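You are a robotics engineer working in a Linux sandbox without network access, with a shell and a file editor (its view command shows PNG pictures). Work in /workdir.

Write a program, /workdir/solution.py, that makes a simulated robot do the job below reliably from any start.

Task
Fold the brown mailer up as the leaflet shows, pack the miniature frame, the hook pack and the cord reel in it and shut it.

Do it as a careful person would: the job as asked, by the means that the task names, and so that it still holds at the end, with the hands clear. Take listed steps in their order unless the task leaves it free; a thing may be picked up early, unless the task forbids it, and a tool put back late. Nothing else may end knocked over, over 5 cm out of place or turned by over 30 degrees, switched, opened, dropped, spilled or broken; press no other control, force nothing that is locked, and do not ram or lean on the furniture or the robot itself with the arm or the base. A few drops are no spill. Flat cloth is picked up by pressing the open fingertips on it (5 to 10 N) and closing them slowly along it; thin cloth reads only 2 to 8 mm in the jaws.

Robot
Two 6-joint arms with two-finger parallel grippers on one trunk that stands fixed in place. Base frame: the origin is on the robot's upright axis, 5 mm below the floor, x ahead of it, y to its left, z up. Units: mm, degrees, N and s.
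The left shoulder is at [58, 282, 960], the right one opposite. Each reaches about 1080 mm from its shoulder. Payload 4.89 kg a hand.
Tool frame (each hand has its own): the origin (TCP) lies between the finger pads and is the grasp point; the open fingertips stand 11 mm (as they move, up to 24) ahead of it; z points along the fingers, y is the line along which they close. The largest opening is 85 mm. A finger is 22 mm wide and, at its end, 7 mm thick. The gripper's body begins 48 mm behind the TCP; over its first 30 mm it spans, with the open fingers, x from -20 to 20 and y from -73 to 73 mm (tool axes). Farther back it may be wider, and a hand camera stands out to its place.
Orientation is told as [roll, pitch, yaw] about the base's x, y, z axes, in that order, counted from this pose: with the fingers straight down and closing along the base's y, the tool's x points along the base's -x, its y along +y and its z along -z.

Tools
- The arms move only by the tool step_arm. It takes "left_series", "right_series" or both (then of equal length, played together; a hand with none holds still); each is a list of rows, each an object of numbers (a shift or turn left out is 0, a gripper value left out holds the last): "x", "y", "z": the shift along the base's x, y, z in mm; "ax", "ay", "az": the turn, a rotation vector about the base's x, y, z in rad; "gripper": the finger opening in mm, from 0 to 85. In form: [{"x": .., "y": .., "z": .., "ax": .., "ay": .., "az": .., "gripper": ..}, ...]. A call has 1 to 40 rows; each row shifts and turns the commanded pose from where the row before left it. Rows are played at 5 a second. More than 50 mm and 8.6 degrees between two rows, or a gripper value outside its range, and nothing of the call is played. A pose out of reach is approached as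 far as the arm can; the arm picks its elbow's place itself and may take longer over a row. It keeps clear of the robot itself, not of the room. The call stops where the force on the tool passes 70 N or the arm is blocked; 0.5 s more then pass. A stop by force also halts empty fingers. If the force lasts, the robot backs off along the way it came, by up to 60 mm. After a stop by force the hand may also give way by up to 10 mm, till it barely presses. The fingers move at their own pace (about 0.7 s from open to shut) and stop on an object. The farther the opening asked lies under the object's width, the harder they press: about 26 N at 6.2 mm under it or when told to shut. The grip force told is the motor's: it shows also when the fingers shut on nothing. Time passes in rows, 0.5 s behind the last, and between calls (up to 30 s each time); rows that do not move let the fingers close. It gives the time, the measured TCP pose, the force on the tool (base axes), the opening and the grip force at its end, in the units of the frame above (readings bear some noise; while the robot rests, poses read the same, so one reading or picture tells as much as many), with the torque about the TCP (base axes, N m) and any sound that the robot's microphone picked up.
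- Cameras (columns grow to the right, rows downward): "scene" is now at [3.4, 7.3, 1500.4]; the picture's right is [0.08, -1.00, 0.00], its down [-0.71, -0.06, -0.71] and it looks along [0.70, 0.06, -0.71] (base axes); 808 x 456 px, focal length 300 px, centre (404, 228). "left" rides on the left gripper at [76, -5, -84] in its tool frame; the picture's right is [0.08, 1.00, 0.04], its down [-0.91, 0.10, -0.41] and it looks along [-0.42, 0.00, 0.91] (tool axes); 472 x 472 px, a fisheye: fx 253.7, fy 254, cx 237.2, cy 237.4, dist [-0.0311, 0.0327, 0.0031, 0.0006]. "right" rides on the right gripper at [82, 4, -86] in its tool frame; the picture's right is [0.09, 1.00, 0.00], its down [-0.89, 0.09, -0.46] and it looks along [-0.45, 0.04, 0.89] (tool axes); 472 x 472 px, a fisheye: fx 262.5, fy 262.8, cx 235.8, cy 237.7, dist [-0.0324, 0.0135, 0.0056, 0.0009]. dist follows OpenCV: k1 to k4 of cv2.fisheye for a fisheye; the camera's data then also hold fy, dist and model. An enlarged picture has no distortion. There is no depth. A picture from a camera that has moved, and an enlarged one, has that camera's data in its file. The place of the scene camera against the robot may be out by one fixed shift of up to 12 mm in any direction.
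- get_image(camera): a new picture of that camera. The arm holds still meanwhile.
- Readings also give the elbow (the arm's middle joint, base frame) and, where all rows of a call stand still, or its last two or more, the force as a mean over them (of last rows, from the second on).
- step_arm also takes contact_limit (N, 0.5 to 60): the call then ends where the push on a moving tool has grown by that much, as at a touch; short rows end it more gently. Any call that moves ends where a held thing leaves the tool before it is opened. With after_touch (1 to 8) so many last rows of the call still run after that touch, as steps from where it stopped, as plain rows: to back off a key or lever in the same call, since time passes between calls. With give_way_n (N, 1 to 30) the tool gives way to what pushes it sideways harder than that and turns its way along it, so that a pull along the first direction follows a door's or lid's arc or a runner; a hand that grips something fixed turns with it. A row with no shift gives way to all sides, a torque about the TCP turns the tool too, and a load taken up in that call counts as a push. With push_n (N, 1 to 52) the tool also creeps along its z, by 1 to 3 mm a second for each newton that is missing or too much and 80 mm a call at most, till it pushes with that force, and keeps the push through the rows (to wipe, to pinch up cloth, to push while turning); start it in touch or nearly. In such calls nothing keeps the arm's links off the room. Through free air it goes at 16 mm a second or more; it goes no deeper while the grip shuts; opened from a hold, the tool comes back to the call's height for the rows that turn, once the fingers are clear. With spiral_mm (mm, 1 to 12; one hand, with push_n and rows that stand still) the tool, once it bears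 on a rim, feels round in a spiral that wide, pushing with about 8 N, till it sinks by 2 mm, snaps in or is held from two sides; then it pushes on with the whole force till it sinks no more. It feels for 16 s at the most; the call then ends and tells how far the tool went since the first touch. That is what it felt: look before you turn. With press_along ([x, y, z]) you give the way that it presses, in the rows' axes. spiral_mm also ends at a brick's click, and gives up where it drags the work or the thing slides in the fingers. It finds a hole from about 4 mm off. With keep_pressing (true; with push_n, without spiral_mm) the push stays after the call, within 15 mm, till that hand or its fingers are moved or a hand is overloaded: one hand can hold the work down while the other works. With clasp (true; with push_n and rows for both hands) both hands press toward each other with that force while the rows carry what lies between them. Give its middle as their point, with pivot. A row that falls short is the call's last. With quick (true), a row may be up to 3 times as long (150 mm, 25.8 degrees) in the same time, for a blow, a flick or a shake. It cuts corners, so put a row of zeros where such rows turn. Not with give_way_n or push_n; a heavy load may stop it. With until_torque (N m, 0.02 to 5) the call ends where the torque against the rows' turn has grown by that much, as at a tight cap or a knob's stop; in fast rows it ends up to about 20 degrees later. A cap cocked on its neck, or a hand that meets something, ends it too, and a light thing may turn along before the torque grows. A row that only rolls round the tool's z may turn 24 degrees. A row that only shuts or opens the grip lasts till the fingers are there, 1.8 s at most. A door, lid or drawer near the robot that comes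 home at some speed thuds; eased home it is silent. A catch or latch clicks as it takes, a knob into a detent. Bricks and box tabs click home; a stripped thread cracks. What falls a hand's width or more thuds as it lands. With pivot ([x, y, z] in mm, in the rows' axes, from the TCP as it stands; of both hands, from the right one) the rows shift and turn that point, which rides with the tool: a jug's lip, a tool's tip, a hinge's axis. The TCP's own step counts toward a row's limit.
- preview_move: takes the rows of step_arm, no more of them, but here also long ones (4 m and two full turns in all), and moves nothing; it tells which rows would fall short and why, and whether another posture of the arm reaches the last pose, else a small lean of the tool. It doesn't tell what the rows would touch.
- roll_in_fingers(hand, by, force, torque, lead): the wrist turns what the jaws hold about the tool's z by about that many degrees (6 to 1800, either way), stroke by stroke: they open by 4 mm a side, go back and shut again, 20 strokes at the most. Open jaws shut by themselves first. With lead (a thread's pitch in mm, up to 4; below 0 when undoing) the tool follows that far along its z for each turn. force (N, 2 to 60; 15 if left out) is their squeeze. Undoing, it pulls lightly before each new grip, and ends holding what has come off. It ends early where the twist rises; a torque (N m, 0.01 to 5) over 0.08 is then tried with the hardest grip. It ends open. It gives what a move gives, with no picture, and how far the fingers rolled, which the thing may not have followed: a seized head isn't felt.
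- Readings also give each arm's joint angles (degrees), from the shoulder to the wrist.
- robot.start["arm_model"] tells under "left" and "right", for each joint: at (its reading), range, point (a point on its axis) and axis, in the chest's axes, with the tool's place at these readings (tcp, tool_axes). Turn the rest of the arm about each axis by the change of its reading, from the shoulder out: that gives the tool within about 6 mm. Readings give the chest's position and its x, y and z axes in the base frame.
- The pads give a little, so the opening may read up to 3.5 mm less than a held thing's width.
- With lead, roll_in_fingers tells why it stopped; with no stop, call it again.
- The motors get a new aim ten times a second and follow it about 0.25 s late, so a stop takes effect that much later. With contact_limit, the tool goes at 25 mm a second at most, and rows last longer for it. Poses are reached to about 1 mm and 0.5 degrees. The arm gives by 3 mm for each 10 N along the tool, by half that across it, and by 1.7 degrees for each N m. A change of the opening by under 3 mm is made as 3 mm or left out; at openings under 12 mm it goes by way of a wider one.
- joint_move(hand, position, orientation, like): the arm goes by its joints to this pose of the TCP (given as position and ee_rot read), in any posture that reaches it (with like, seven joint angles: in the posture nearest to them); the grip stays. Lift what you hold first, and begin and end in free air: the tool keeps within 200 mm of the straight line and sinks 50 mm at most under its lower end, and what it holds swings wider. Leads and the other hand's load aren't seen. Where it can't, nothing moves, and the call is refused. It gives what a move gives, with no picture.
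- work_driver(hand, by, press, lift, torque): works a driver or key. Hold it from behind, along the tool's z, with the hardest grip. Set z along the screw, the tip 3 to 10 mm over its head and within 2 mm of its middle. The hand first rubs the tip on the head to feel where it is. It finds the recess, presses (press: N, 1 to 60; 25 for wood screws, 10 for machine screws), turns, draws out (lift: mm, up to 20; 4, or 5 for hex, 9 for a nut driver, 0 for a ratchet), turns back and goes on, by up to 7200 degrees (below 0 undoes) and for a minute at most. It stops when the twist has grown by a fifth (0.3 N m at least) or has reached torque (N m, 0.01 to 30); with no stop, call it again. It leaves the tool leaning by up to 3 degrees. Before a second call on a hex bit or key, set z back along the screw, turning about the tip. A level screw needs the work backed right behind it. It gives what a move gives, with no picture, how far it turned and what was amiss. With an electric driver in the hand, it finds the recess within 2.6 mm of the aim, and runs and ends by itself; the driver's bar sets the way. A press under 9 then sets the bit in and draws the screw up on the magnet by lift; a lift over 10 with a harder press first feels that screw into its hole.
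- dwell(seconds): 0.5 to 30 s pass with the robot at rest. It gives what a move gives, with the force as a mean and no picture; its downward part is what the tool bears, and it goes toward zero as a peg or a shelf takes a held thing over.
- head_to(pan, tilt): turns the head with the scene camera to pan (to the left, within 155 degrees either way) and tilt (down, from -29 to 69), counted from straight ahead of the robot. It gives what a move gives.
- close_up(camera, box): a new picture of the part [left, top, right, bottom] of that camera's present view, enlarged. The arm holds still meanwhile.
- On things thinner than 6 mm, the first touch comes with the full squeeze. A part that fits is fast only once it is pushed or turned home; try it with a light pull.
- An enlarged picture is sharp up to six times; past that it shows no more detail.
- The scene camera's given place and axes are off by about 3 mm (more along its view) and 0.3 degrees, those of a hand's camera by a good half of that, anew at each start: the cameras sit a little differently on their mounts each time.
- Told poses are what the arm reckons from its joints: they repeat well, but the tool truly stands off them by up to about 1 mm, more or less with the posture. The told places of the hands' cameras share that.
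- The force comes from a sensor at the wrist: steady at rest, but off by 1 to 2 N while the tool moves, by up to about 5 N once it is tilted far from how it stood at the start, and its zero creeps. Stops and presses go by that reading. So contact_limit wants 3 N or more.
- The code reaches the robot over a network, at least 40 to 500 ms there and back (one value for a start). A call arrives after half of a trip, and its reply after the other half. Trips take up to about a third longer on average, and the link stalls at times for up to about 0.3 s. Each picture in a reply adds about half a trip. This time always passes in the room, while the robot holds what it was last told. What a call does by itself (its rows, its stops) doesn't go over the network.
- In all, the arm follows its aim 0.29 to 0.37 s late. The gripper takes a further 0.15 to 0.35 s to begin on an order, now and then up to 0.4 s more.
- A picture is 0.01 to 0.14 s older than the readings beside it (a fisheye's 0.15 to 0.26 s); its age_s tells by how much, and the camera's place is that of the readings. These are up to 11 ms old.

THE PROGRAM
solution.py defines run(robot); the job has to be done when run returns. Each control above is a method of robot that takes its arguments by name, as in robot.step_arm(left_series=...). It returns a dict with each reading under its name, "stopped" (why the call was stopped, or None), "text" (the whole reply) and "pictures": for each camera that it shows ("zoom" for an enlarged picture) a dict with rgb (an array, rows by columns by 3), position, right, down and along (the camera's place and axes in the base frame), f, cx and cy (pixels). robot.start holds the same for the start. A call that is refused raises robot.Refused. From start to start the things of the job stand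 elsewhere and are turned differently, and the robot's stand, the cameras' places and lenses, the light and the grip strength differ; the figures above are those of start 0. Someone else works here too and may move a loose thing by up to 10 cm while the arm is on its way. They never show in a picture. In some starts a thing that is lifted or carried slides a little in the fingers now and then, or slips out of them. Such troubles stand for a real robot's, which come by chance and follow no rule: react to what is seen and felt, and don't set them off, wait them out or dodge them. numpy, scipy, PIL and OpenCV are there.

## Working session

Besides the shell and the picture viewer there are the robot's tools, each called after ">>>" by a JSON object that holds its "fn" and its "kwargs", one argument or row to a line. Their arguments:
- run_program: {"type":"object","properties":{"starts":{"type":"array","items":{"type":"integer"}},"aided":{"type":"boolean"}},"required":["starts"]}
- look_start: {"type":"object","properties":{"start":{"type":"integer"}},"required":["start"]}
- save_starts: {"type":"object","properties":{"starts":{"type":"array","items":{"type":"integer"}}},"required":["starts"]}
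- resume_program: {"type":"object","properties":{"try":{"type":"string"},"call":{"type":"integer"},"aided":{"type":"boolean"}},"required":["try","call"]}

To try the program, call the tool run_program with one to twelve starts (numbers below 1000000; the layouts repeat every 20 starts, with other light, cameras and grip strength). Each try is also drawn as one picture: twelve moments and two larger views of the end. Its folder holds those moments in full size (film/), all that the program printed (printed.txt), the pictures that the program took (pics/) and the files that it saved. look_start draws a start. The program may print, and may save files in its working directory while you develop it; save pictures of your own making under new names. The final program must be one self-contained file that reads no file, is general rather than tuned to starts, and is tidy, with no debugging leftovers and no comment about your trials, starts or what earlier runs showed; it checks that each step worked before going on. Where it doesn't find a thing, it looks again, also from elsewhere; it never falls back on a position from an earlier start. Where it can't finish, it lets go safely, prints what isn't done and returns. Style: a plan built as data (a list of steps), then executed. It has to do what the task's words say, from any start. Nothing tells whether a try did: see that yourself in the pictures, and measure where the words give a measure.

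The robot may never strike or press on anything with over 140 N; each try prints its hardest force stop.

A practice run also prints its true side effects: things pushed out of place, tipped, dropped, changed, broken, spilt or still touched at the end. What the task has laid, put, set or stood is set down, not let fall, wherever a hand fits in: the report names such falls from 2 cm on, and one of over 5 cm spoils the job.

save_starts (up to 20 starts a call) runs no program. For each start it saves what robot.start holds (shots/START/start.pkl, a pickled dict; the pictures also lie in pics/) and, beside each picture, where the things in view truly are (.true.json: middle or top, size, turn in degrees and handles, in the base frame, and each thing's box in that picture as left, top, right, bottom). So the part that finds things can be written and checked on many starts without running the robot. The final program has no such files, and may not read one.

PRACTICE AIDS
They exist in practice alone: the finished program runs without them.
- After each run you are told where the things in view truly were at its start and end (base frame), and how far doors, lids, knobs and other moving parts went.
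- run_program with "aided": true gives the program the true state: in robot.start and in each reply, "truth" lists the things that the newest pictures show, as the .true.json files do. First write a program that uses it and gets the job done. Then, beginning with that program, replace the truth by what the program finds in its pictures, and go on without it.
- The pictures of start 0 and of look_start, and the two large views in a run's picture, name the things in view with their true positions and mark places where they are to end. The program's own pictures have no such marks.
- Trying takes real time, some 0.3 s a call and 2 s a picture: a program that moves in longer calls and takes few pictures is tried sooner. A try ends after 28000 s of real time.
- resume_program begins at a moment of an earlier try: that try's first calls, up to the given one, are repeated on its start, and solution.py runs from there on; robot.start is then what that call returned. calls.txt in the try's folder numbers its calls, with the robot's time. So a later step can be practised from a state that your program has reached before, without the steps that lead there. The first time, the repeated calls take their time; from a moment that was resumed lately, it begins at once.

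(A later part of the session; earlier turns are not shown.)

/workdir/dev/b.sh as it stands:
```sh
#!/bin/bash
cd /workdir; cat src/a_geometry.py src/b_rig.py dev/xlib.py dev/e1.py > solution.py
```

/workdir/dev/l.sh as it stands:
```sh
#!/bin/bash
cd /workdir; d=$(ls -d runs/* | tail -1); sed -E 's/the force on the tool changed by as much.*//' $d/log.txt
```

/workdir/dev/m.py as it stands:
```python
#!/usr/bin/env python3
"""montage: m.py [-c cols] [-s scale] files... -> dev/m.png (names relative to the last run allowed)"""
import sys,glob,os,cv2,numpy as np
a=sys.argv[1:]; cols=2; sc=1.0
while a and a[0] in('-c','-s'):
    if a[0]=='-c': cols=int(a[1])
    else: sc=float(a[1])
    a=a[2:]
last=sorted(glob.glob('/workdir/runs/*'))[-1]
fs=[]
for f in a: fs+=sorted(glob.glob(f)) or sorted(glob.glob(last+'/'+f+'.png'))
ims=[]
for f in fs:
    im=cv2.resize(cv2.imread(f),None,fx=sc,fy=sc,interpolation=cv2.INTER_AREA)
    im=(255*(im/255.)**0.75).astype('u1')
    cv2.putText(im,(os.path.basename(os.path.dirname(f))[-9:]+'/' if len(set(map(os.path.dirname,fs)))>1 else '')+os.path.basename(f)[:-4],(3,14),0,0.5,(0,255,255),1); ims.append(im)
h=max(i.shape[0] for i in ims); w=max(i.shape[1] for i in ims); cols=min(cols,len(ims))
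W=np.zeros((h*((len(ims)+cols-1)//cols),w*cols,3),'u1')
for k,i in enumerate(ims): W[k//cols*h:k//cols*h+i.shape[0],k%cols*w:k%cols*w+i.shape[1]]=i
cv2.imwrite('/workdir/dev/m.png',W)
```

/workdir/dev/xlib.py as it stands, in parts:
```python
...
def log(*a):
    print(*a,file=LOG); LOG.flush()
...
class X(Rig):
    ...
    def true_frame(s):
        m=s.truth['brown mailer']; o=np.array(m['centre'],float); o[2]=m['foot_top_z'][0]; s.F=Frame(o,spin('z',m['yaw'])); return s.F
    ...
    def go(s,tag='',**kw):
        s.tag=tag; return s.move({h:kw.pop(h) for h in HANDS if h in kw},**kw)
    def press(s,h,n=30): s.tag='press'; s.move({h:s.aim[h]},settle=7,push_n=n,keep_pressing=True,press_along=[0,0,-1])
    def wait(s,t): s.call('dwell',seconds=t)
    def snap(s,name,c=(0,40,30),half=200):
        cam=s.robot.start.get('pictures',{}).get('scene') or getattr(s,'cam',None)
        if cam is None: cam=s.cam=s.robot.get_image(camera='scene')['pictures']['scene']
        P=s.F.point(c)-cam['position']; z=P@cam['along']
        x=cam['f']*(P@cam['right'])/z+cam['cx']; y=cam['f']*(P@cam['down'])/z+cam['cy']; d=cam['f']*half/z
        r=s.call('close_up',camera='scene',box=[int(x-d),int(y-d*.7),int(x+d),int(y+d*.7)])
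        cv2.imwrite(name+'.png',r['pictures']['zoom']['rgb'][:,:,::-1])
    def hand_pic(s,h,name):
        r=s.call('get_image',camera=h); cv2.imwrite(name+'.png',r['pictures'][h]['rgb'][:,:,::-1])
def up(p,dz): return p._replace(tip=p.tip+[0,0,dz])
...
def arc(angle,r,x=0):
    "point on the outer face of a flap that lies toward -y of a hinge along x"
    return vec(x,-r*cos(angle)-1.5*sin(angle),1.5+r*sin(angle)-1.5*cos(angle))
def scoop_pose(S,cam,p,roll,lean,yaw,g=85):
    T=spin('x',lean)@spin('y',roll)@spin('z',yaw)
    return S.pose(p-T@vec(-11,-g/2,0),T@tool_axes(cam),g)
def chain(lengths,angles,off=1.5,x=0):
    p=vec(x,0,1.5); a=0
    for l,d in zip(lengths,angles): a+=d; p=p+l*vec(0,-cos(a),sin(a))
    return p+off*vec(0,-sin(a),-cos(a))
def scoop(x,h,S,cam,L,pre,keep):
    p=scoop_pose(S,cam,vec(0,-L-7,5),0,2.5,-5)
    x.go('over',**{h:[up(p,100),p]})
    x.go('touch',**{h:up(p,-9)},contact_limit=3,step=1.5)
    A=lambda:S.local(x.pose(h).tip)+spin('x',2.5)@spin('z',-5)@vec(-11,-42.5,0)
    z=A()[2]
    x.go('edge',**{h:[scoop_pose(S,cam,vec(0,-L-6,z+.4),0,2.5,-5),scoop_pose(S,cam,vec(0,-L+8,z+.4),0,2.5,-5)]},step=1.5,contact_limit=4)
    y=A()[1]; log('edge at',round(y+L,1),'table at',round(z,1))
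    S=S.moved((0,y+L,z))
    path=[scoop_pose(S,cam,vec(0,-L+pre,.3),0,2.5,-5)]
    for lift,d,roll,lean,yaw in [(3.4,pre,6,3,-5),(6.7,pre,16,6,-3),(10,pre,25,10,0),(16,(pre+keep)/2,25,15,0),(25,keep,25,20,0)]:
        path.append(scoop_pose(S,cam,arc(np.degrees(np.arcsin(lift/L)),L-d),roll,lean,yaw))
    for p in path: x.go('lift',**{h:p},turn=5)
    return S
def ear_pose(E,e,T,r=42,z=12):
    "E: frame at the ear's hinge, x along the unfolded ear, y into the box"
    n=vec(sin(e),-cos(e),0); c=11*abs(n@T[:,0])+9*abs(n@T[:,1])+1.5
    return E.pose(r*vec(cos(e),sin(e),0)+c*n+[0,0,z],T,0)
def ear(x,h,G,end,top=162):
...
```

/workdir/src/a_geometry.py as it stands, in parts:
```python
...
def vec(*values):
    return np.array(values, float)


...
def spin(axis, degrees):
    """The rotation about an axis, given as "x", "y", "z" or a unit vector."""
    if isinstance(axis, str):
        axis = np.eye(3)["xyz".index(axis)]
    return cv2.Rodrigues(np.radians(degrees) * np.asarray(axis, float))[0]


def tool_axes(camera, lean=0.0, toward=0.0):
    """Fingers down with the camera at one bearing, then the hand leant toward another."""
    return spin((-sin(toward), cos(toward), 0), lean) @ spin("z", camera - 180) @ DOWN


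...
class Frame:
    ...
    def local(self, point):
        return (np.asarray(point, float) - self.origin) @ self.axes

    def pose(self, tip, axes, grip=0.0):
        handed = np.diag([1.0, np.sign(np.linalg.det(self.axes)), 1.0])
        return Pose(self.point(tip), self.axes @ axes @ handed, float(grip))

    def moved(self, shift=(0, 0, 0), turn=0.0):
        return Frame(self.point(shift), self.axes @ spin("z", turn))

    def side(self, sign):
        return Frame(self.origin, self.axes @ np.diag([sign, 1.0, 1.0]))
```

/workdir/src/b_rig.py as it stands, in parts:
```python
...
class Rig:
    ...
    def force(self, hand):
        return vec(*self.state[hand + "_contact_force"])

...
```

```bash
cd /workdir && dev/l.sh; dev/m.py ear-1 ear1 b l
```

```text
[1] swap L(-60.2 1.4 244.8|1 0 0|0) R(100.6 -149.2 138.0|-1 -0 -1|85) F=1 B=80 lid=-9 tuck=-2 eLB=-3 eRB=-3 box(1 -7 2 y-65 t0) 
[2] hold L(-30.8 6.1 8.8|0 0 0|0) 
[3] press L(-30.7 6.0 3.0|-4 -4 30|0) 
[4] over R(36.1 -75.6 1.0|1 -6 19|85) F=0 box(0 -7 2 y-65 t0) 
[5] touch R(36.1 -75.0 1.5|0 -1 5|85) ['stopped in row 3 (right hand): 
[6] edge R(35.5 -74.9 1.8|1 0 3|85) ['stopped in row 4 (right hand): 
edge at -6.2 table at -0.3
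[7] lift R(35.6 -74.1 1.8|6 -8 5|85) 
[8] lift R(35.1 -73.6 3.0|4 -7 3|85) F=2 
[9] lift R(32.7 -73.0 6.8|2 -6 5|85) F=6 
[10] lift R(30.1 -72.6 11.7|4 -10 6|85) F=7 
[11] lift R(30.0 -72.4 18.8|5 -9 -3|85) F=10 box(1 -6 2 y-65 t0) 
[12] lift R(30.4 -70.9 31.9|4 -8 -3|85) F=21 
[13] a40 R(30.2 -66.3 46.8|5 -8 -0|85) F=35 
[14] a55 R(29.4 -57.6 59.1|3 -4 -1|85) F=51 
[15] a70 R(29.5 -44.5 66.0|1 -4 -1|85) F=67 
[16] a90 R(29.5 -30.1 72.0|1 -4 2|85) F=93 
[17] a110 R(29.3 -15.8 69.0|3 -3 -0|85) F=114 
[18] a130 R(29.2 -3.7 62.7|2 -4 -1|85) F=133 
[19] a145 R(29.3 1.2 57.6|2 -11 7|85) F=142 eLF=-13 eRF=-13 box(1 -6 2 y-64 t0) 
[20] a154 R(28.9 3.6 53.7|2 -12 9|85) F=146 eLF=-25 eRF=-25 box(1 -4 2 y-64 t0) 
[21] dwell F=148 eLF=-32 eRF=-32 
[22] rel R(58.8 -82.7 117.4|2 2 -1|85) F=86 eLF=-14 eRF=-14 
[23] to ear R(112.5 -93.6 29.2|0 -2 0|0) 
[24] e0 R(128.9 -69.3 27.3|0 -3 0|0) eRF=7 
[25] e30 R(130.2 -46.8 20.8|1 -3 -0|0) F=89 eRF=32 
[26] e60 R(116.9 -25.6 13.8|1 -3 -0|0) F=90 eRF=60 
[27] e90 R(92.8 -13.9 11.6|1 -2 -0|0) eRF=89 
[28] e120 R(73.3 -13.4 11.2|2 -1 0|0) F=89 eRF=116 
[29] e140 R(60.2 -18.2 11.7|1 -1 -0|0) F=86 eRF=135 
[30] e162 R(48.7 -29.8 11.0|1 -1 -0|0) F=83 eRF=155 
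[31] dwell F=82 
[33] close_up 
[34] rel R(163.5 -13.1 72.7|0 -2 -0|0) eRF=90 
[35] to ear R(113.0 92.8 29.1|2 1 0|0) B=69 eRB=-0 wR=-1 box(1 -3 2 y-63 t0) 
[36] e0 R(128.4 69.3 27.3|1 1 -1|0) B=85 eRB=13 
[37] e30 R(130.3 47.5 20.6|1 1 -1|0) B=87 eRB=32 
[38] e60 R(117.7 26.8 13.6|1 1 -1|0) eRB=59 
[39] e90 R(93.8 14.3 11.1|2 0 -0|0) B=86 eRB=88 
[40] e120 R(72.2 14.6 10.6|3 -0 -1|0) B=85 eRF=92 eRB=115 
[41] e140 R(59.5 20.0 11.1|2 0 -1|0) B=82 eRF=91 eRB=135 
[42] e162 R(47.9 31.5 11.4|1 -0 0|0) B=76 eRF=90 eRB=156 
[43] dwell 
[44] close_up 
[45] rel R(160.5 -2.9 70.4|1 -1 -1|0) F=80 eRF=72 
[46] close_up 
[47] get_image 
```

View /workdir/dev/m.png

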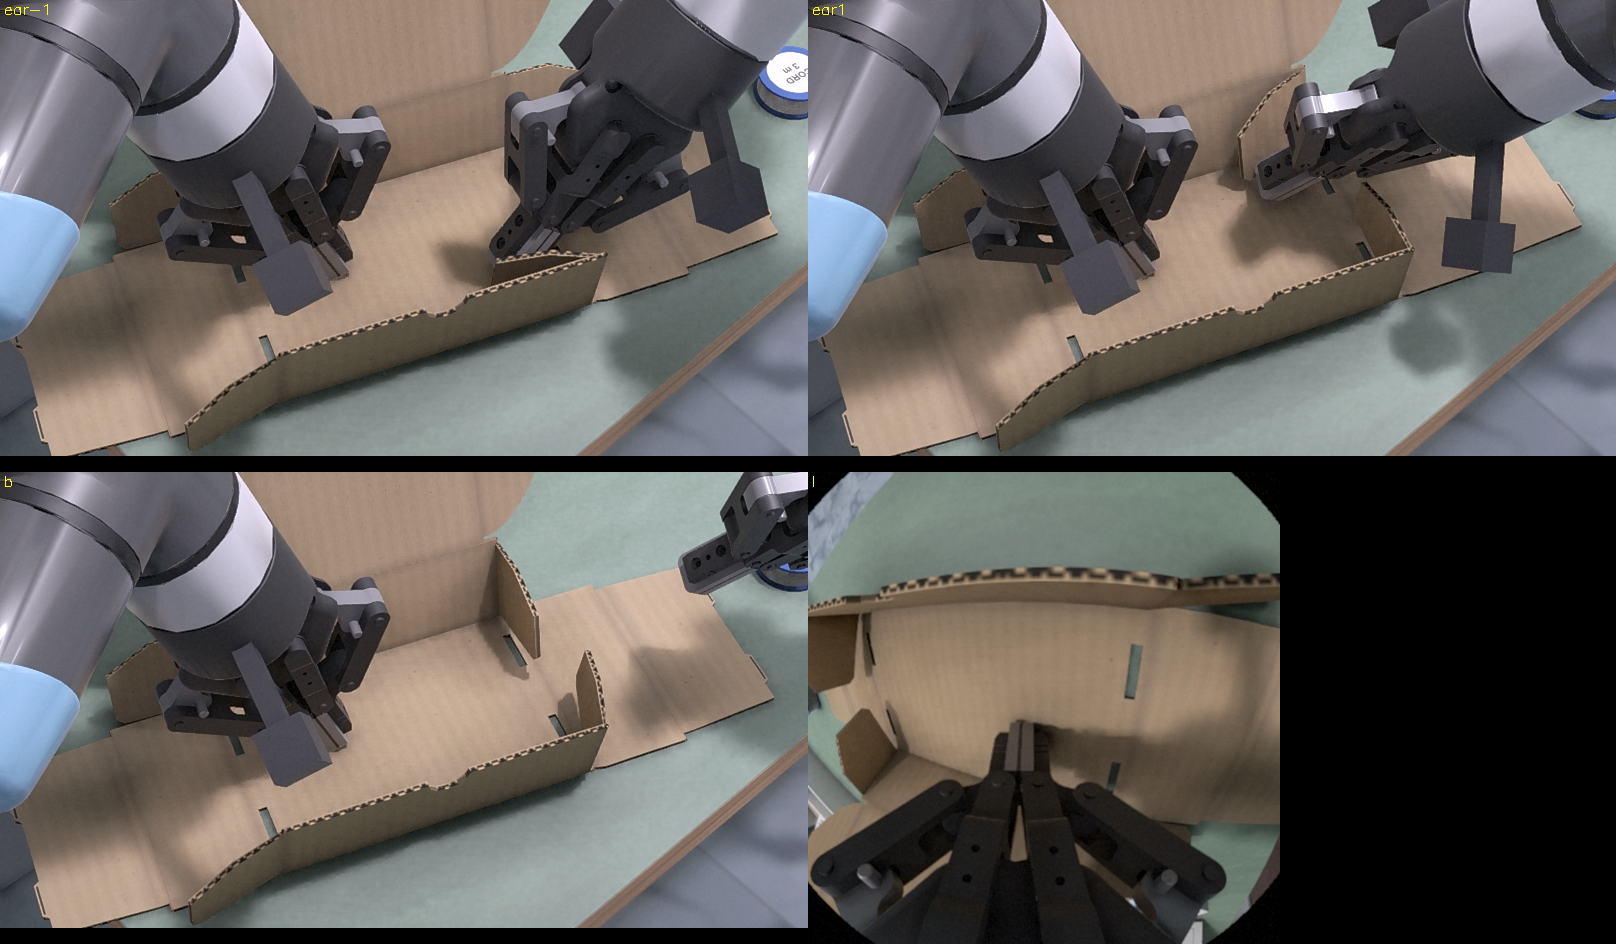

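```bash
cd /workdir && cp dev/e1.py dev/e_front.py
cat >> dev/xlib.py <<'E'
def unhold(x,h):
    x.go('unhold',**{h:up(x.aim[h],30)},step=15); x.aim[h]=x.pose(h,x.aim[h].grip)
FLAP=(53.1,6.8,54.4)
def flap_a(x,h,G):
    S=G.moved((88.2,11,0),90).side(-1); L=114.3
    S2=scoop(x,h,S,0,L,2,0)
    for a,d in [(15,0),(30,0),(45,0),(55,5)]:
        x.go(f'a{a}',**{h:scoop_pose(S2,0,chain((53.1,6.8,54.4-d),(a,6,5)),25,30,0)},step=15)
    for a,t,i,roll,lean,g in [(70,6,5,15,30,85),(88,8,6,0,35,85),(90,25,20,0,40,85),(90,45,30,0,35,85),(90,50,35,0,30,40),(90,50,35,0,15,0)]:
        x.go(f'a{a},{t},{i}',**{h:scoop_pose(S,0,chain((53.1,6.8,34),(a,t,i)),roll,lean,0,g)},step=12)
def flap_b(x,h,G):
    def at(u,z,g): return G.pose((u+g/2,0,z),tool_axes(270),g)
    for u,z,g in [(48,64,20),(48,64,58),(49,50,56),(51,40,43),(56,31,36),(63,25,28),(71,21,19),(79,20,10),(84,20,0)]:
        x.go(f'roll',**{h:at(u,z,g)},step=8,settle=2)
        if z in (50,25): x.snap(f'roll{z}',(40*np.linalg.det(G.axes),0,40),130)
E
cat > dev/e1.py <<'E'
def run(robot):
    x=X(robot,[528,47,749,-63]); F=x.F
    unhold(x,'left')
    hp=F.pose((-40,-2,9),tool_axes(180,22,180))
    x.go('hold',left=[up(x.aim['left'],20),up(hp,40),hp],right=F.pose((170,-10,130),tool_axes(270),85)); x.press('left')
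    F=x.true_frame()
    flap_a(x,'right',F); x.snap('a',(40,0,40),130)
    flap_b(x,'right',F); x.hand_pic('left','l')
E
dev/b.sh; tail -1 runs/022_start2/calls.txt
```

```text
95 160.7 s get_image
```

>>> {"fn": "resume_program", "kwargs": {
  "try": "022_start2",
  "call": 93,
  "aided": true
}}

```text
start 2: the program ran to its end; ended at 209 s after 36 calls; force stops 0; side effects: mailer is still touched; mailer right inner is still touched; picture: runs/023_start2/film.png
truly, at the start (base frame, mm): brown mailer middle [530.0, 49.0, 751.0], turned -65.0 degrees; miniature frame middle [613.0, 271.0, 757.0], turned -90.0 degrees; brown mailer inside top [534.0, 51.0, 752.0], turned -65.0 degrees; hook pack middle [934.0, -1.0, 758.0], turned -151.0 degrees; cord reel middle [673.0, -167.0, 758.0], turned 129.0 degrees; light switch rocker middle [902.0, 379.0, 1202.0], turned to 7.0 degrees (shut -7.0, open 7.0); brown mailer right inner wall middle [605.0, -109.0, 751.0], turned to 0.0 degrees (shut 90.0, open 0.0); brown mailer right wall top middle [592.0, -82.0, 751.0], turned to 0.0 degrees (shut 90.0, open 0.0); mailer leaflet middle [852.0, 287.0, 882.0], turned -43.0 degrees; brown mailer right outer wall middle [579.0, -55.0, 751.0], turned to -0.0 degrees (shut 90.0, open 0.0); brown mailer right back ear middle [651.0, -16.0, 751.0], turned to 0.0 degrees (shut 90.0, open 0.0); brown mailer right front ear middle [503.0, -85.0, 751.0], turned to -0.0 degrees (shut 90.0, open 0.0); brown mailer left lid wing middle [639.0, 206.0, 751.0], turned to 0.0 degrees (shut 90.0, open 0.0); brown mailer right lid wing middle [721.0, 32.0, 751.0], turned to 0.0 degrees (shut 90.0, open 0.0); brown mailer left back ear middle [557.0, 183.0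, 751.0], turned to 0.0 degrees (shut 90.0, open 0.0); door lever middle [626.0, 685.0, 1030.0], turned to -0.0 degrees (shut 0.0, open 40.0)
truly, at the end (base frame, mm): brown mailer middle [528.0, 47.0, 751.0], turned -63.0 degrees; miniature frame middle [613.0, 271.0, 757.0], turned -90.0 degrees; brown mailer inside top [531.0, 49.0, 752.0], turned -63.0 degrees; hook pack middle [934.0, -1.0, 758.0], turned -151.0 degrees; cord reel middle [673.0, -167.0, 758.0], turned 129.0 degrees; brown mailer right inner wall middle [576.0, -47.0, 768.0], turned to 8.6 degrees (shut 90.0, open 0.0); brown mailer right front ear middle [524.0, -37.0, 780.0], turned to 120.2 degrees (shut 90.0, open 0.0); brown mailer right outer wall middle [580.0, -54.0, 759.0], turned to 17.6 degrees (shut 90.0, open 0.0); brown mailer right back ear middle [599.0, 1.0, 781.0], turned to 118.3 degrees (shut 90.0, open 0.0); brown mailer right wall top middle [590.0, -73.0, 767.0], turned to 153.1 degrees (shut 90.0, open 0.0); brown mailer left outer wall middle [475.0, 149.0, 751.0], turned to 0.1 degrees (shut 90.0, open 0.0); brown mailer front wall middle [472.0, 18.0, 776.0], turned to 76.6 degrees (shut 90.0, open 0.0); brown mailer back wall middle [584.0, 76.0, 776.0], turned to 73.7 degrees (shut 90.0, open 0.0); brown mailer left front ear middle [417.0, 113.0, 774.0], turned to -13.9 degrees (shut 90.0, open 0.0); brown mailer left back ear middle [535.0, 174.0, 775.0], turned to -3.0 degrees (shut 90.0, open 0.0); brown mailer left wall top middle [461.0, 176.0, 751.0], turned to -0.0 degrees (shut 90.0, open 0.0)
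truly, parts that move: light switch rocker turns from -7 (shut) to 7 (open) degrees: 7 at the start, 7 to 7 on the way, 7 at the end; brown mailer right inner wall turns from 90 (shut) to 0 (open) degrees: 0 at the start, 0 to 14.7 on the way, 8.6 at the end; brown mailer right wall top turns from 90 (shut) to 0 (open) degrees: 0 at the start, 0 to 153.1 on the way, 153.1 at the end; brown mailer right outer wall turns from 90 (shut) to 0 (open) degrees: -0 at the start, -0 to 75.9 on the way, 17.6 at the end; brown mailer right back ear turns from 90 (shut) to 0 (open) degrees: 0 at the start, -3 to 156.4 on the way, 118.3 at the end; brown mailer right front ear turns from 90 (shut) to 0 (open) degrees: -0 at the start, -32.5 to 155.1 on the way, 120.2 at the end; brown mailer left lid wing turns from 90 (shut) to 0 (open) degrees: 0 at the start, 0 to 0 on the way, 0 at the end; brown mailer right lid wing turns from 90 (shut) to 0 (open) degrees: 0 at the start, -1.4 to 0 on the way, -1.4 at the end
```

```bash
cd /workdir && dev/l.sh; dev/m.py -s 0.75 a roll50 roll25 l
```

```text
[1] unhold L(-31.5 9.9 21.0|1 -1 0|0) F=80 B=76 lid=-9 eLF=-14 eRF=72 eLB=-3 box(-0 -1 2 y-63 t0) 
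[2] hold L(-39.8 -2.3 8.4|1 -1 1|0) R(170.1 -9.7 129.4|-1 -0 -0|85) eRB=91 wR=-1 
[3] press L(-39.6 -2.3 6.5|-3 -5 29|0) 
[4] over R(168.2 -3.2 7.3|0 -0 -1|85) box(0 0 2 y-63 t0) 
[5] touch R(168.1 -3.2 1.5|-0 -0 0|85) ['stopped in row 7 (right hand): 
[6] edge R(157.7 -3.4 2.3|1 1 0|85) eRF=77 ['stopped in row 11 (right hand): 
edge at 3.4 table at -0.3
[7] lift R(156.4 -3.6 3.4|3 -1 4|85) 
[8] lift R(156.3 -4.0 3.9|1 2 3|85) 
[9] lift R(156.6 -2.1 6.9|4 0 -0|85) 
[10] lift R(157.3 0.4 12.0|12 0 0|85) 
[11] lift R(158.0 0.4 21.6|10 0 -1|85) oR=1 tR=3 iR=3 
[12] lift R(157.9 0.5 34.8|8 -0 0|85) tR=7 iR=7 
[13] a15 R(155.0 0.5 57.7|8 -1 1|85) oR=3 tR=15 iR=15 
[14] a30 R(140.4 0.3 82.8|5 -2 0|85) oR=15 tR=25 iR=14 
[15] a45 R(119.9 0.3 105.0|3 1 -0|85) oR=30 tR=30 iR=12 
[16] a55 R(101.2 0.2 112.0|3 0 0|85) oR=34 tR=41 iR=13 
[17] a70,6,5 R(77.2 -0.1 109.6|2 0 0|85) oR=38 tR=60 
[18] a88,8,6 R(49.2 -0.6 119.4|2 -1 0|85) eRF=82 tR=55 iR=9 
[19] a90,25,20 R(30.7 -0.6 112.8|1 -2 1|85) eRF=84 tR=66 iR=10 
[20] a90,45,30 R(16.4 -0.7 93.5|0 -1 1|85) eRF=85 oR=72 tR=84 
[21] a90,50,35 R(32.3 -0.6 73.6|-0 -2 3|40) eRF=89 eRB=98 oR=76 
[22] a90,50,35 R(49.6 0.1 64.6|-2 -2 5|0) eRB=93 oR=74 tR=83 iR=13 
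[24] close_up 
[25] roll R(58.4 -0.2 64.2|-1 -0 3|20) B=77 eRB=81 oR=64 tR=87 
[26] roll R(77.0 -0.6 63.8|0 -2 2|58) oR=33 tR=88 iR=9 box(0 1 2 y-63 t0) 
[27] roll R(77.3 -0.4 49.8|-0 -2 1|56) oR=24 tR=108 iR=10 
[28] close_up 
[29] roll R(74.8 -0.2 46.7|6 -5 15|45) F=81 eRF=106 eRB=104 oR=30 tR=117 iR=6 
[30] roll R(74.7 -0.3 31.2|3 -0 4|36) F=77 B=74 eRF=128 eRB=125 oR=29 tR=138 iR=10 
[31] roll R(77.6 -0.2 25.6|1 -1 3|28) eRF=126 eRB=123 oR=24 tR=146 
[32] close_up 
[33] roll R(80.5 0.1 21.5|0 -0 3|20) eRF=124 eRB=121 oR=20 tR=151 
[34] roll R(83.7 -0.1 19.9|0 1 3|9) eRF=120 eRB=118 oR=18 tR=153 iR=9 
[35] roll R(84.3 -0.4 20.0|-0 0 2|0) 
[36] get_image 
```

View /workdir/dev/m.png

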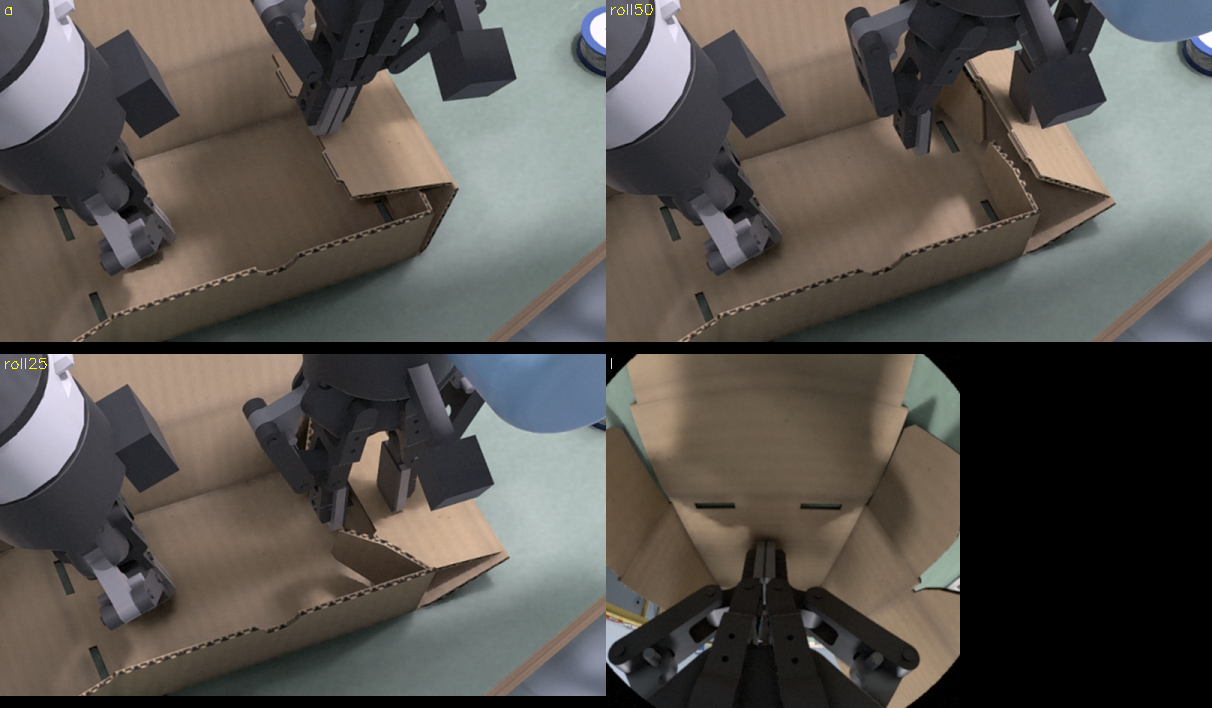

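```bash
cd /workdir
python3 - <<'E'
s=open('dev/xlib.py').read()
i=s.index('def scoop(x'); j=s.index('def ear_pose')
s=s[:i]+'''def scoop(x,h,S,cam,L,thr,keep):
    p=scoop_pose(S,cam,vec(0,-L-6,4),0,3,-5)
    x.go('over',**{h:[up(p,100),p]},settle=3); f0=x.force(h)
    x.go('touch',**{h:up(p,-8)},contact_limit=3,step=1.2)
    z=(S.local(x.pose(h).tip)+spin('x',3)@spin('z',-5)@vec(-11,-42.5,0))[2]
    for y in np.arange(-2.4,8,1.2):
        x.go('edge',**{h:scoop_pose(S,cam,vec(0,-L+y,z),0,3,-5)},step=2,settle=3)
        f=(x.force(h)-f0)@S.axes
        if -f[1]-max(f[2],0)>thr: break
    log('edge at',round(y,1),'table at',round(z,1),f.round(1))
    S=S.moved((0,y,z))
    for lift,d,roll,lean,yaw in [(3.4,0,6,3,-5),(6.7,0,16,6,-4),(10,0,25,10,-2),(16,keep/2,25,15,0),(25,keep,25,20,0)]:
        x.go('lift',**{h:scoop_pose(S,cam,arc(np.degrees(np.arcsin(lift/L)),L-d),roll,lean,yaw)},turn=5)
    return S
'''+s[j:]
s=s[:s.index('def flap_a')]+'''def flap_a(x,h,G):
    S=G.moved((88.2,11,0),90).side(-1); L=114.3
    S2=scoop(x,h,S,0,L,2.5,-2)
    for a,d in [(15,-2),(30,-2),(45,-2),(55,0)]:
        x.go(f'a{a}',**{h:scoop_pose(S2,0,chain((53.1,6.8,54.4-d),(a,8,6)),25,32,0)},step=15)
    for a,r,roll,lean in [(72,95,15,40),(85,70,5,42),(90,44,0,42),(93,44,0,42)]:
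        x.go(f'a{a},{r}',**{h:scoop_pose(S,0,chain((r,),(a,)),roll,lean,0)},step=12)
    x.wait(4)
    x.go('rel',**{h:[scoop_pose(S,0,chain((r,),(a,)),0,42,0) for a,r in [(85,70),(70,100),(60,125),(60,140)]]},step=20)
def flap_b(x,h,G):
    S=G.moved((88.2,0,0),90).side(-1)
    def at(a,t,i,r,lean,g,off=1.5):
        T=spin('x',lean); return S.pose(chain((53.1,6.8,r),(a,t,i),off)-T@vec(0,g/2,0),T@tool_axes(0),g)
    p=at(45,5,0,42,40,0,12)
    x.go('behind',**{h:[up(p,70),p]})
    for k,a in enumerate([(70,8,5,40,40,0,9),(85,20,10,38,30,0,9),(88,40,15,36,20,50,7),(88,65,20,34,15,58,3),(90,80,30,34,10,52),(90,85,40,34,8,42),(90,90,55,34,4,32),(90,90,70,34,0,22),(90,90,82,34,0,15),(90,90,90,34,0,9),(90,90,98,34,0,0)]):
        x.go(f'roll{a[:3]}',**{h:at(*a)},step=8,settle=2)
        if k in (3,5,7): x.snap(f'roll{k}',(40*np.linalg.det(G.axes),0,40),130)
'''
open('dev/xlib.py','w').write(s)
E
cat > dev/e1.py <<'E'
def run(robot):
    x=X(robot,[528,47,749,-63]); F=x.F
    flap_a(x,'right',F)
    flap_b(x,'right',F); x.hand_pic('left','l')
E
dev/b.sh
```

```text
(no output)
```

>>> {"fn": "resume_program", "kwargs": {
  "try": "023_start2",
  "call": 96,
  "aided": true
}}

```text
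start 2: the program ran to its end; ended at 230 s after 42 calls; force stops 0; side effects: mailer is still touched; mailer right side is still touched; mailer right inner is still touched; picture: runs/024_start2/film.png
truly, at the start (base frame, mm): brown mailer middle [530.0, 49.0, 751.0], turned -65.0 degrees; miniature frame middle [613.0, 271.0, 757.0], turned -90.0 degrees; brown mailer inside top [534.0, 51.0, 752.0], turned -65.0 degrees; hook pack middle [934.0, -1.0, 758.0], turned -151.0 degrees; cord reel middle [673.0, -167.0, 758.0], turned 129.0 degrees; light switch rocker middle [902.0, 379.0, 1202.0], turned to 7.0 degrees (shut -7.0, open 7.0); brown mailer right inner wall middle [605.0, -109.0, 751.0], turned to 0.0 degrees (shut 90.0, open 0.0); brown mailer right wall top middle [592.0, -82.0, 751.0], turned to 0.0 degrees (shut 90.0, open 0.0); mailer leaflet middle [852.0, 287.0, 882.0], turned -43.0 degrees; brown mailer right outer wall middle [579.0, -55.0, 751.0], turned to -0.0 degrees (shut 90.0, open 0.0); brown mailer right back ear middle [651.0, -16.0, 751.0], turned to 0.0 degrees (shut 90.0, open 0.0); brown mailer right front ear middle [503.0, -85.0, 751.0], turned to -0.0 degrees (shut 90.0, open 0.0); brown mailer left lid wing middle [639.0, 206.0, 751.0], turned to 0.0 degrees (shut 90.0, open 0.0); brown mailer right lid wing middle [721.0, 32.0, 751.0], turned to 0.0 degrees (shut 90.0, open 0.0); brown mailer left back ear middle [557.0, 183.0, 751.0], turned to 0.0 degrees (shut 90.0, open 0.0); door lever middle [626.0, 685.0, 1030.0], turned to -0.0 degrees (shut 0.0, open 40.0)
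truly, at the end (base frame, mm): brown mailer middle [528.0, 47.0, 751.0], turned -63.0 degrees; miniature frame middle [613.0, 271.0, 757.0], turned -90.0 degrees; brown mailer inside top [531.0, 49.0, 752.0], turned -63.0 degrees; hook pack middle [934.0, -1.0, 758.0], turned -151.0 degrees; cord reel middle [673.0, -167.0, 758.0], turned 129.0 degrees; brown mailer right wall top middle [566.0, -29.0, 806.0], turned to 56.6 degrees (shut 90.0, open 0.0); brown mailer right inner wall middle [565.0, -26.0, 782.0], turned to 122.6 degrees (shut 90.0, open 0.0); brown mailer right outer wall middle [568.0, -32.0, 778.0], turned to 90.5 degrees (shut 90.0, open 0.0); brown mailer right front ear middle [534.0, -45.0, 780.0], turned to 89.9 degrees (shut 90.0, open 0.0); brown mailer left outer wall middle [475.0, 149.0, 751.0], turned to 0.1 degrees (shut 90.0, open 0.0); brown mailer front wall middle [474.0, 19.0, 777.0], turned to 80.9 degrees (shut 90.0, open 0.0); brown mailer back wall middle [582.0, 74.0, 777.0], turned to 80.6 degrees (shut 90.0, open 0.0); brown mailer left back ear middle [533.0, 172.0, 776.0], turned to -3.0 degrees (shut 90.0, open 0.0); brown mailer left front ear middle [419.0, 113.0, 775.0], turned to -13.9 degrees (shut 90.0, open 0.0); brown mailer left wall top middle [462.0, 176.0, 751.0], turned to -0.0 degrees (shut 90.0, open 0.0); brown mailer right lid wing middle [646.0, -1.0, 856.0], turned to -1.4 degrees (shut 90.0, open 0.0)
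truly, parts that move: light switch rocker turns from -7 (shut) to 7 (open) degrees: 7 at the start, 7 to 7 on the way, 7 at the end; brown mailer right inner wall turns from 90 (shut) to 0 (open) degrees: 0 at the start, 0 to 122.6 on the way, 122.6 at the end; brown mailer right wall top turns from 90 (shut) to 0 (open) degrees: 0 at the start, 0 to 60.9 on the way, 56.6 at the end; brown mailer right outer wall turns from 90 (shut) to 0 (open) degrees: -0 at the start, -0 to 93.3 on the way, 90.5 at the end; brown mailer right back ear turns from 90 (shut) to 0 (open) degrees: 0 at the start, 0 to 103.8 on the way, 90 at the end; brown mailer right front ear turns from 90 (shut) to 0 (open) degrees: -0 at the start, -0 to 109.8 on the way, 89.9 at the end; brown mailer left lid wing turns from 90 (shut) to 0 (open) degrees: 0 at the start, 0 to 0 on the way, 0 at the end; brown mailer right lid wing turns from 90 (shut) to 0 (open) degrees: 0 at the start, -1.4 to 0 on the way, -1.4 at the end
```

```bash
cd /workdir && dev/l.sh; dev/m.py -s 0.75 roll3 roll5 roll7 l
```

```text
[1] over R(166.8 -4.1 6.8|1 -0 -0|85) F=80 B=76 eLF=-14 eRF=72 eLB=-3 eRB=91 box(-0 -1 2 y-63 t0) 
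[2] touch R(166.7 -3.8 1.8|-0 -0 -0|85) ['stopped in row 7 (right hand): 
[3] edge R(164.0 -3.5 1.9|-0 -1 -1|85) 
[4] edge R(163.2 -3.3 1.8|1 -1 0|85) 
[5] edge R(161.3 -3.6 1.9|0 -0 0|85) 
[6] edge R(160.0 -3.4 1.7|0 -1 1|85) 
[7] edge R(159.3 -3.5 2.2|-0 -1 0|85) eRF=73 
[8] edge R(158.1 -3.2 1.7|0 0 1|85) eRF=74 
[9] edge R(157.4 -3.1 1.8|3 0 2|85) eRF=76 
[10] edge R(157.1 -3.1 2.0|6 -1 0|85) 
edge at 6.0 table at -0.4 [ 0.8 -5.5  0.6]
[11] lift R(157.0 -2.7 3.8|5 3 -1|85) eRF=77 oR=1 tR=1 
[12] lift R(156.2 -1.3 6.6|4 3 -0|85) tR=2 iR=2 
[13] lift R(155.6 0.8 11.7|8 2 -1|85) oR=3 
[14] lift R(155.7 1.8 22.3|5 2 -0|85) oR=4 tR=4 iR=3 
[15] lift R(155.0 2.0 35.4|3 0 -1|85) oR=8 tR=5 iR=5 
[16] a15 R(151.6 1.9 62.1|2 -1 -2|85) oR=14 tR=10 iR=9 
[17] a30 R(136.6 1.7 88.2|2 -0 -2|85) oR=30 
[18] a45 R(115.7 1.1 109.9|2 -1 -2|85) oR=46 tR=9 iR=8 wR=-1 
[19] a55 R(98.4 1.3 119.3|2 1 -1|85) eRF=81 oR=57 
[20] a72,95 R(84.5 0.6 116.3|3 -0 -0|85) eRF=84 oR=67 tR=8 iR=6 
[21] a85,70 R(64.3 0.5 98.5|2 -1 -1|85) eRF=88 oR=83 tR=4 iR=3 
[22] a90,44 R(58.9 0.3 74.2|2 -2 0|85) eRF=89 oR=88 tR=1 iR=1 
[23] a93,44 R(56.4 0.8 73.5|3 -4 0|85) eRF=90 oR=90 
[24] dwell box(0 0 2 y-63 t0) 
[25] rel R(128.1 0.9 150.0|0 -1 -2|85) lid=-9 
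[26] behind R(166.7 0.6 68.4|1 -2 -1|0) oR=50 
[27] roll(70, 8, 5) R(121.8 0.5 96.7|1 -2 -0|0) oR=73 tR=2 
[28] roll(85, 20, 10) R(83.3 0.5 99.0|2 -2 -1|0) eRF=91 oR=91 tR=7 iR=6 
[29] roll(88, 40, 15) R(85.4 0.9 78.9|1 -1 3|50) eRF=110 eRB=102 oR=93 tR=26 iR=14 
[30] roll(88, 65, 20) R(78.6 0.6 57.5|0 0 3|59) eRF=104 oR=93 tR=61 
[32] close_up 
[33] roll(90, 80, 30) R(75.2 1.1 42.6|0 -1 4|52) B=77 eRF=106 eRB=104 tR=58 iR=49 
[34] roll(90, 85, 40) R(73.3 1.3 34.0|-0 0 2|42) eRF=99 eRB=98 tR=53 iR=72 
[35] close_up oR=92 
[36] roll(90, 90, 55) R(76.4 1.2 28.6|-2 0 6|32) eRF=93 eRB=94 oR=91 tR=49 iR=93 
[37] roll(90, 90, 70) R(78.1 0.9 26.0|-3 -0 9|25) eRF=89 eRB=89 oR=89 tR=47 iR=106 
[38] close_up 
[39] roll(90, 90, 82) R(79.9 0.8 24.8|-7 0 10|20) B=78 tR=46 iR=114 
[40] roll(90, 90, 90) R(82.7 1.2 22.9|-4 0 8|14) B=79 oR=90 tR=48 iR=121 
[41] roll(90, 90, 98) R(85.0 0.9 21.5|1 1 4|9) F=81 B=81 eRB=90 tR=57 iR=123 
[42] get_image 
```

View /workdir/dev/m.png

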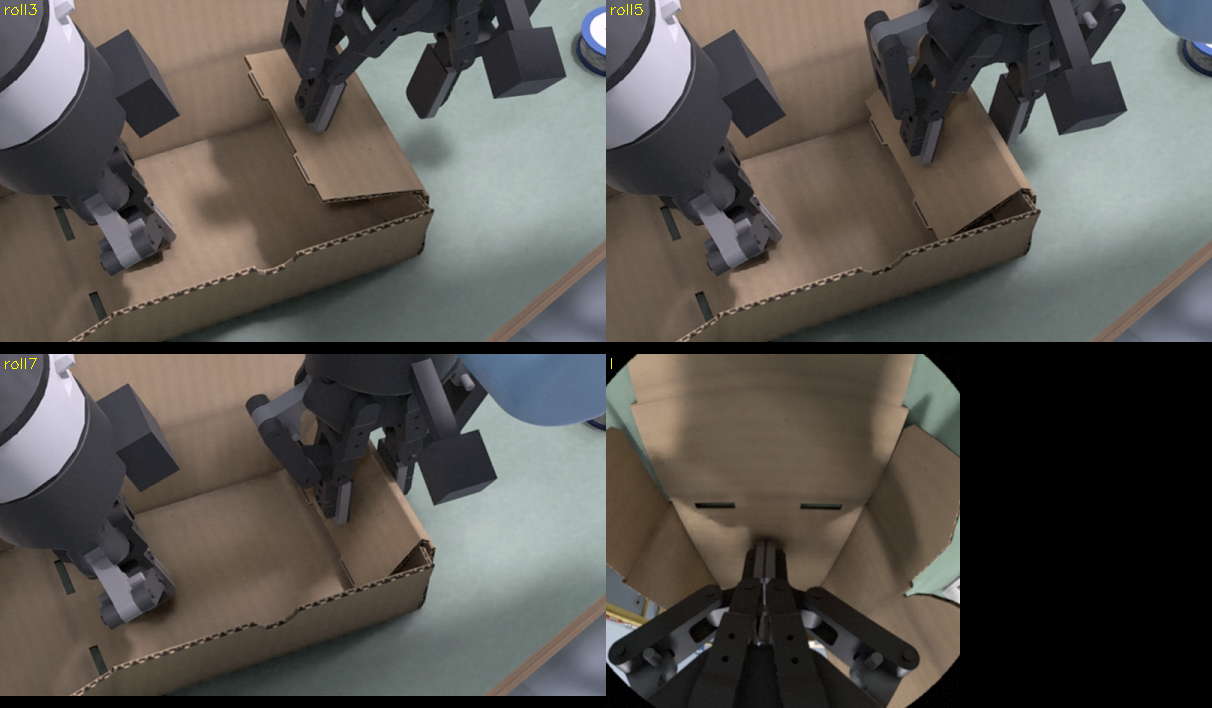

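```bash
cd /workdir
cat > dev/e1.py <<'E'
def run(robot):
    x=X(robot,[528,47,749,-63]); F=x.F
    x.aim['right']=x.pose('right',0.)
    for k in range(6):
        x.go('down',right=up(x.aim['right'],-2.5),settle=3)
        if x.force('right')[2]>45: break
    p=x.pose('right',0.)
    x.go('open',right=[p,p._replace(grip=30)],settle=4)
    x.go('up',right=up(x.aim['right'],70)); x.snap('a',(40,0,40),130)
E
dev/b.sh
```

```text
(no output)
```

>>> {"fn": "resume_program", "kwargs": {
  "try": "024_start2",
  "call": 137,
  "aided": true
}}

```text
start 2: the program ran to its end; ended at 243 s after 10 calls; force stops 0; side effects: mailer is still touched; picture: runs/025_start2/film.png
truly, at the start (base frame, mm): brown mailer middle [530.0, 49.0, 751.0], turned -65.0 degrees; miniature frame middle [613.0, 271.0, 757.0], turned -90.0 degrees; brown mailer inside top [534.0, 51.0, 752.0], turned -65.0 degrees; hook pack middle [934.0, -1.0, 758.0], turned -151.0 degrees; cord reel middle [673.0, -167.0, 758.0], turned 129.0 degrees; light switch rocker middle [902.0, 379.0, 1202.0], turned to 7.0 degrees (shut -7.0, open 7.0); brown mailer right inner wall middle [605.0, -109.0, 751.0], turned to 0.0 degrees (shut 90.0, open 0.0); brown mailer right wall top middle [592.0, -82.0, 751.0], turned to 0.0 degrees (shut 90.0, open 0.0); mailer leaflet middle [852.0, 287.0, 882.0], turned -43.0 degrees; brown mailer right outer wall middle [579.0, -55.0, 751.0], turned to -0.0 degrees (shut 90.0, open 0.0); brown mailer right back ear middle [651.0, -16.0, 751.0], turned to 0.0 degrees (shut 90.0, open 0.0); brown mailer right front ear middle [503.0, -85.0, 751.0], turned to -0.0 degrees (shut 90.0, open 0.0); brown mailer left lid wing middle [639.0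, 206.0, 751.0], turned to 0.0 degrees (shut 90.0, open 0.0); brown mailer right lid wing middle [721.0, 32.0, 751.0], turned to 0.0 degrees (shut 90.0, open 0.0); brown mailer left back ear middle [557.0, 183.0, 751.0], turned to 0.0 degrees (shut 90.0, open 0.0); door lever middle [626.0, 685.0, 1030.0], turned to -0.0 degrees (shut 0.0, open 40.0)
truly, at the end (base frame, mm): brown mailer middle [528.0, 47.0, 751.0], turned -63.0 degrees; miniature frame middle [613.0, 271.0, 757.0], turned -90.0 degrees; brown mailer inside top [531.0, 49.0, 752.0], turned -63.0 degrees; cord reel middle [673.0, -167.0, 758.0], turned 129.0 degrees; brown mailer right inner wall middle [572.0, -40.0, 811.0], turned to 71.3 degrees (shut 90.0, open 0.0); brown mailer left outer wall middle [475.0, 149.0, 751.0], turned to 0.1 degrees (shut 90.0, open 0.0); brown mailer right wall top middle [583.0, -61.0, 797.0], turned to 31.4 degrees (shut 90.0, open 0.0); brown mailer front wall middle [474.0, 19.0, 777.0], turned to 81.7 degrees (shut 90.0, open 0.0); brown mailer back wall middle [582.0, 74.0, 777.0], turned to 81.5 degrees (shut 90.0, open 0.0); brown mailer right lid wing middle [645.0, -2.0, 857.0], turned to -1.4 degrees (shut 90.0, open 0.0); brown mailer left back ear middle [533.0, 172.0, 776.0], turned to -3.0 degrees (shut 90.0, open 0.0); brown mailer left front ear middle [419.0, 113.0, 775.0], turned to -13.9 degrees (shut 90.0, open 0.0); brown mailer right back ear middle [599.0, -14.0, 779.0], turned to 87.3 degrees (shut 90.0, open 0.0); brown mailer right front ear middle [535.0, -46.0, 779.0], turned to 87.2 degrees (shut 90.0, open 0.0); brown mailer right outer wall middle [575.0, -46.0, 772.0], turned to 53.0 degrees (shut 90.0, open 0.0); brown mailer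 left wall top middle [462.0, 176.0, 751.0], turned to -0.0 degrees (shut 90.0, open 0.0)
truly, parts that move: light switch rocker turns from -7 (shut) to 7 (open) degrees: 7 at the start, 7 to 7 on the way, 7 at the end; brown mailer right inner wall turns from 90 (shut) to 0 (open) degrees: 0 at the start, 0 to 122.6 on the way, 71.3 at the end; brown mailer right wall top turns from 90 (shut) to 0 (open) degrees: 0 at the start, 0 to 60.9 on the way, 31.4 at the end; brown mailer right outer wall turns from 90 (shut) to 0 (open) degrees: -0 at the start, -0 to 93.3 on the way, 53 at the end; brown mailer right back ear turns from 90 (shut) to 0 (open) degrees: 0 at the start, 0 to 103.8 on the way, 87.3 at the end; brown mailer right front ear turns from 90 (shut) to 0 (open) degrees: -0 at the start, -0 to 109.8 on the way, 87.2 at the end; brown mailer left lid wing turns from 90 (shut) to 0 (open) degrees: 0 at the start, 0 to 0 on the way, 0 at the end; brown mailer right lid wing turns from 90 (shut) to 0 (open) degrees: 0 at the start, -1.4 to 0 on the way, -1.4 at the end
```

```bash
cd /workdir && dev/l.sh
```

```text
[1] down R(85.2 0.8 21.4|1 -1 9|9) F=81 B=81 eLF=-14 eRF=90 eLB=-3 eRB=90 oR=90 tR=57 iR=122 box(0 0 2 y-63 t0) 
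[2] down R(85.2 0.9 21.3|1 -3 16|9) tR=58 
[3] down R(85.2 0.9 21.3|1 -4 20|9) iR=121 
[4] down R(85.2 1.0 21.2|1 -6 29|9) tR=59 iR=120 
[5] down R(85.2 1.0 21.1|1 -7 33|9) 
[6] down R(85.2 1.0 21.0|1 -9 36|9) tR=60 iR=120 
[7] open R(84.7 0.7 20.1|-2 -1 -0|30) oR=89 tR=52 iR=110 
[8] up R(84.7 0.6 89.6|-1 0 0|30) eRF=87 eRB=87 oR=53 tR=31 iR=71 wR=-1 
[10] close_up 
```

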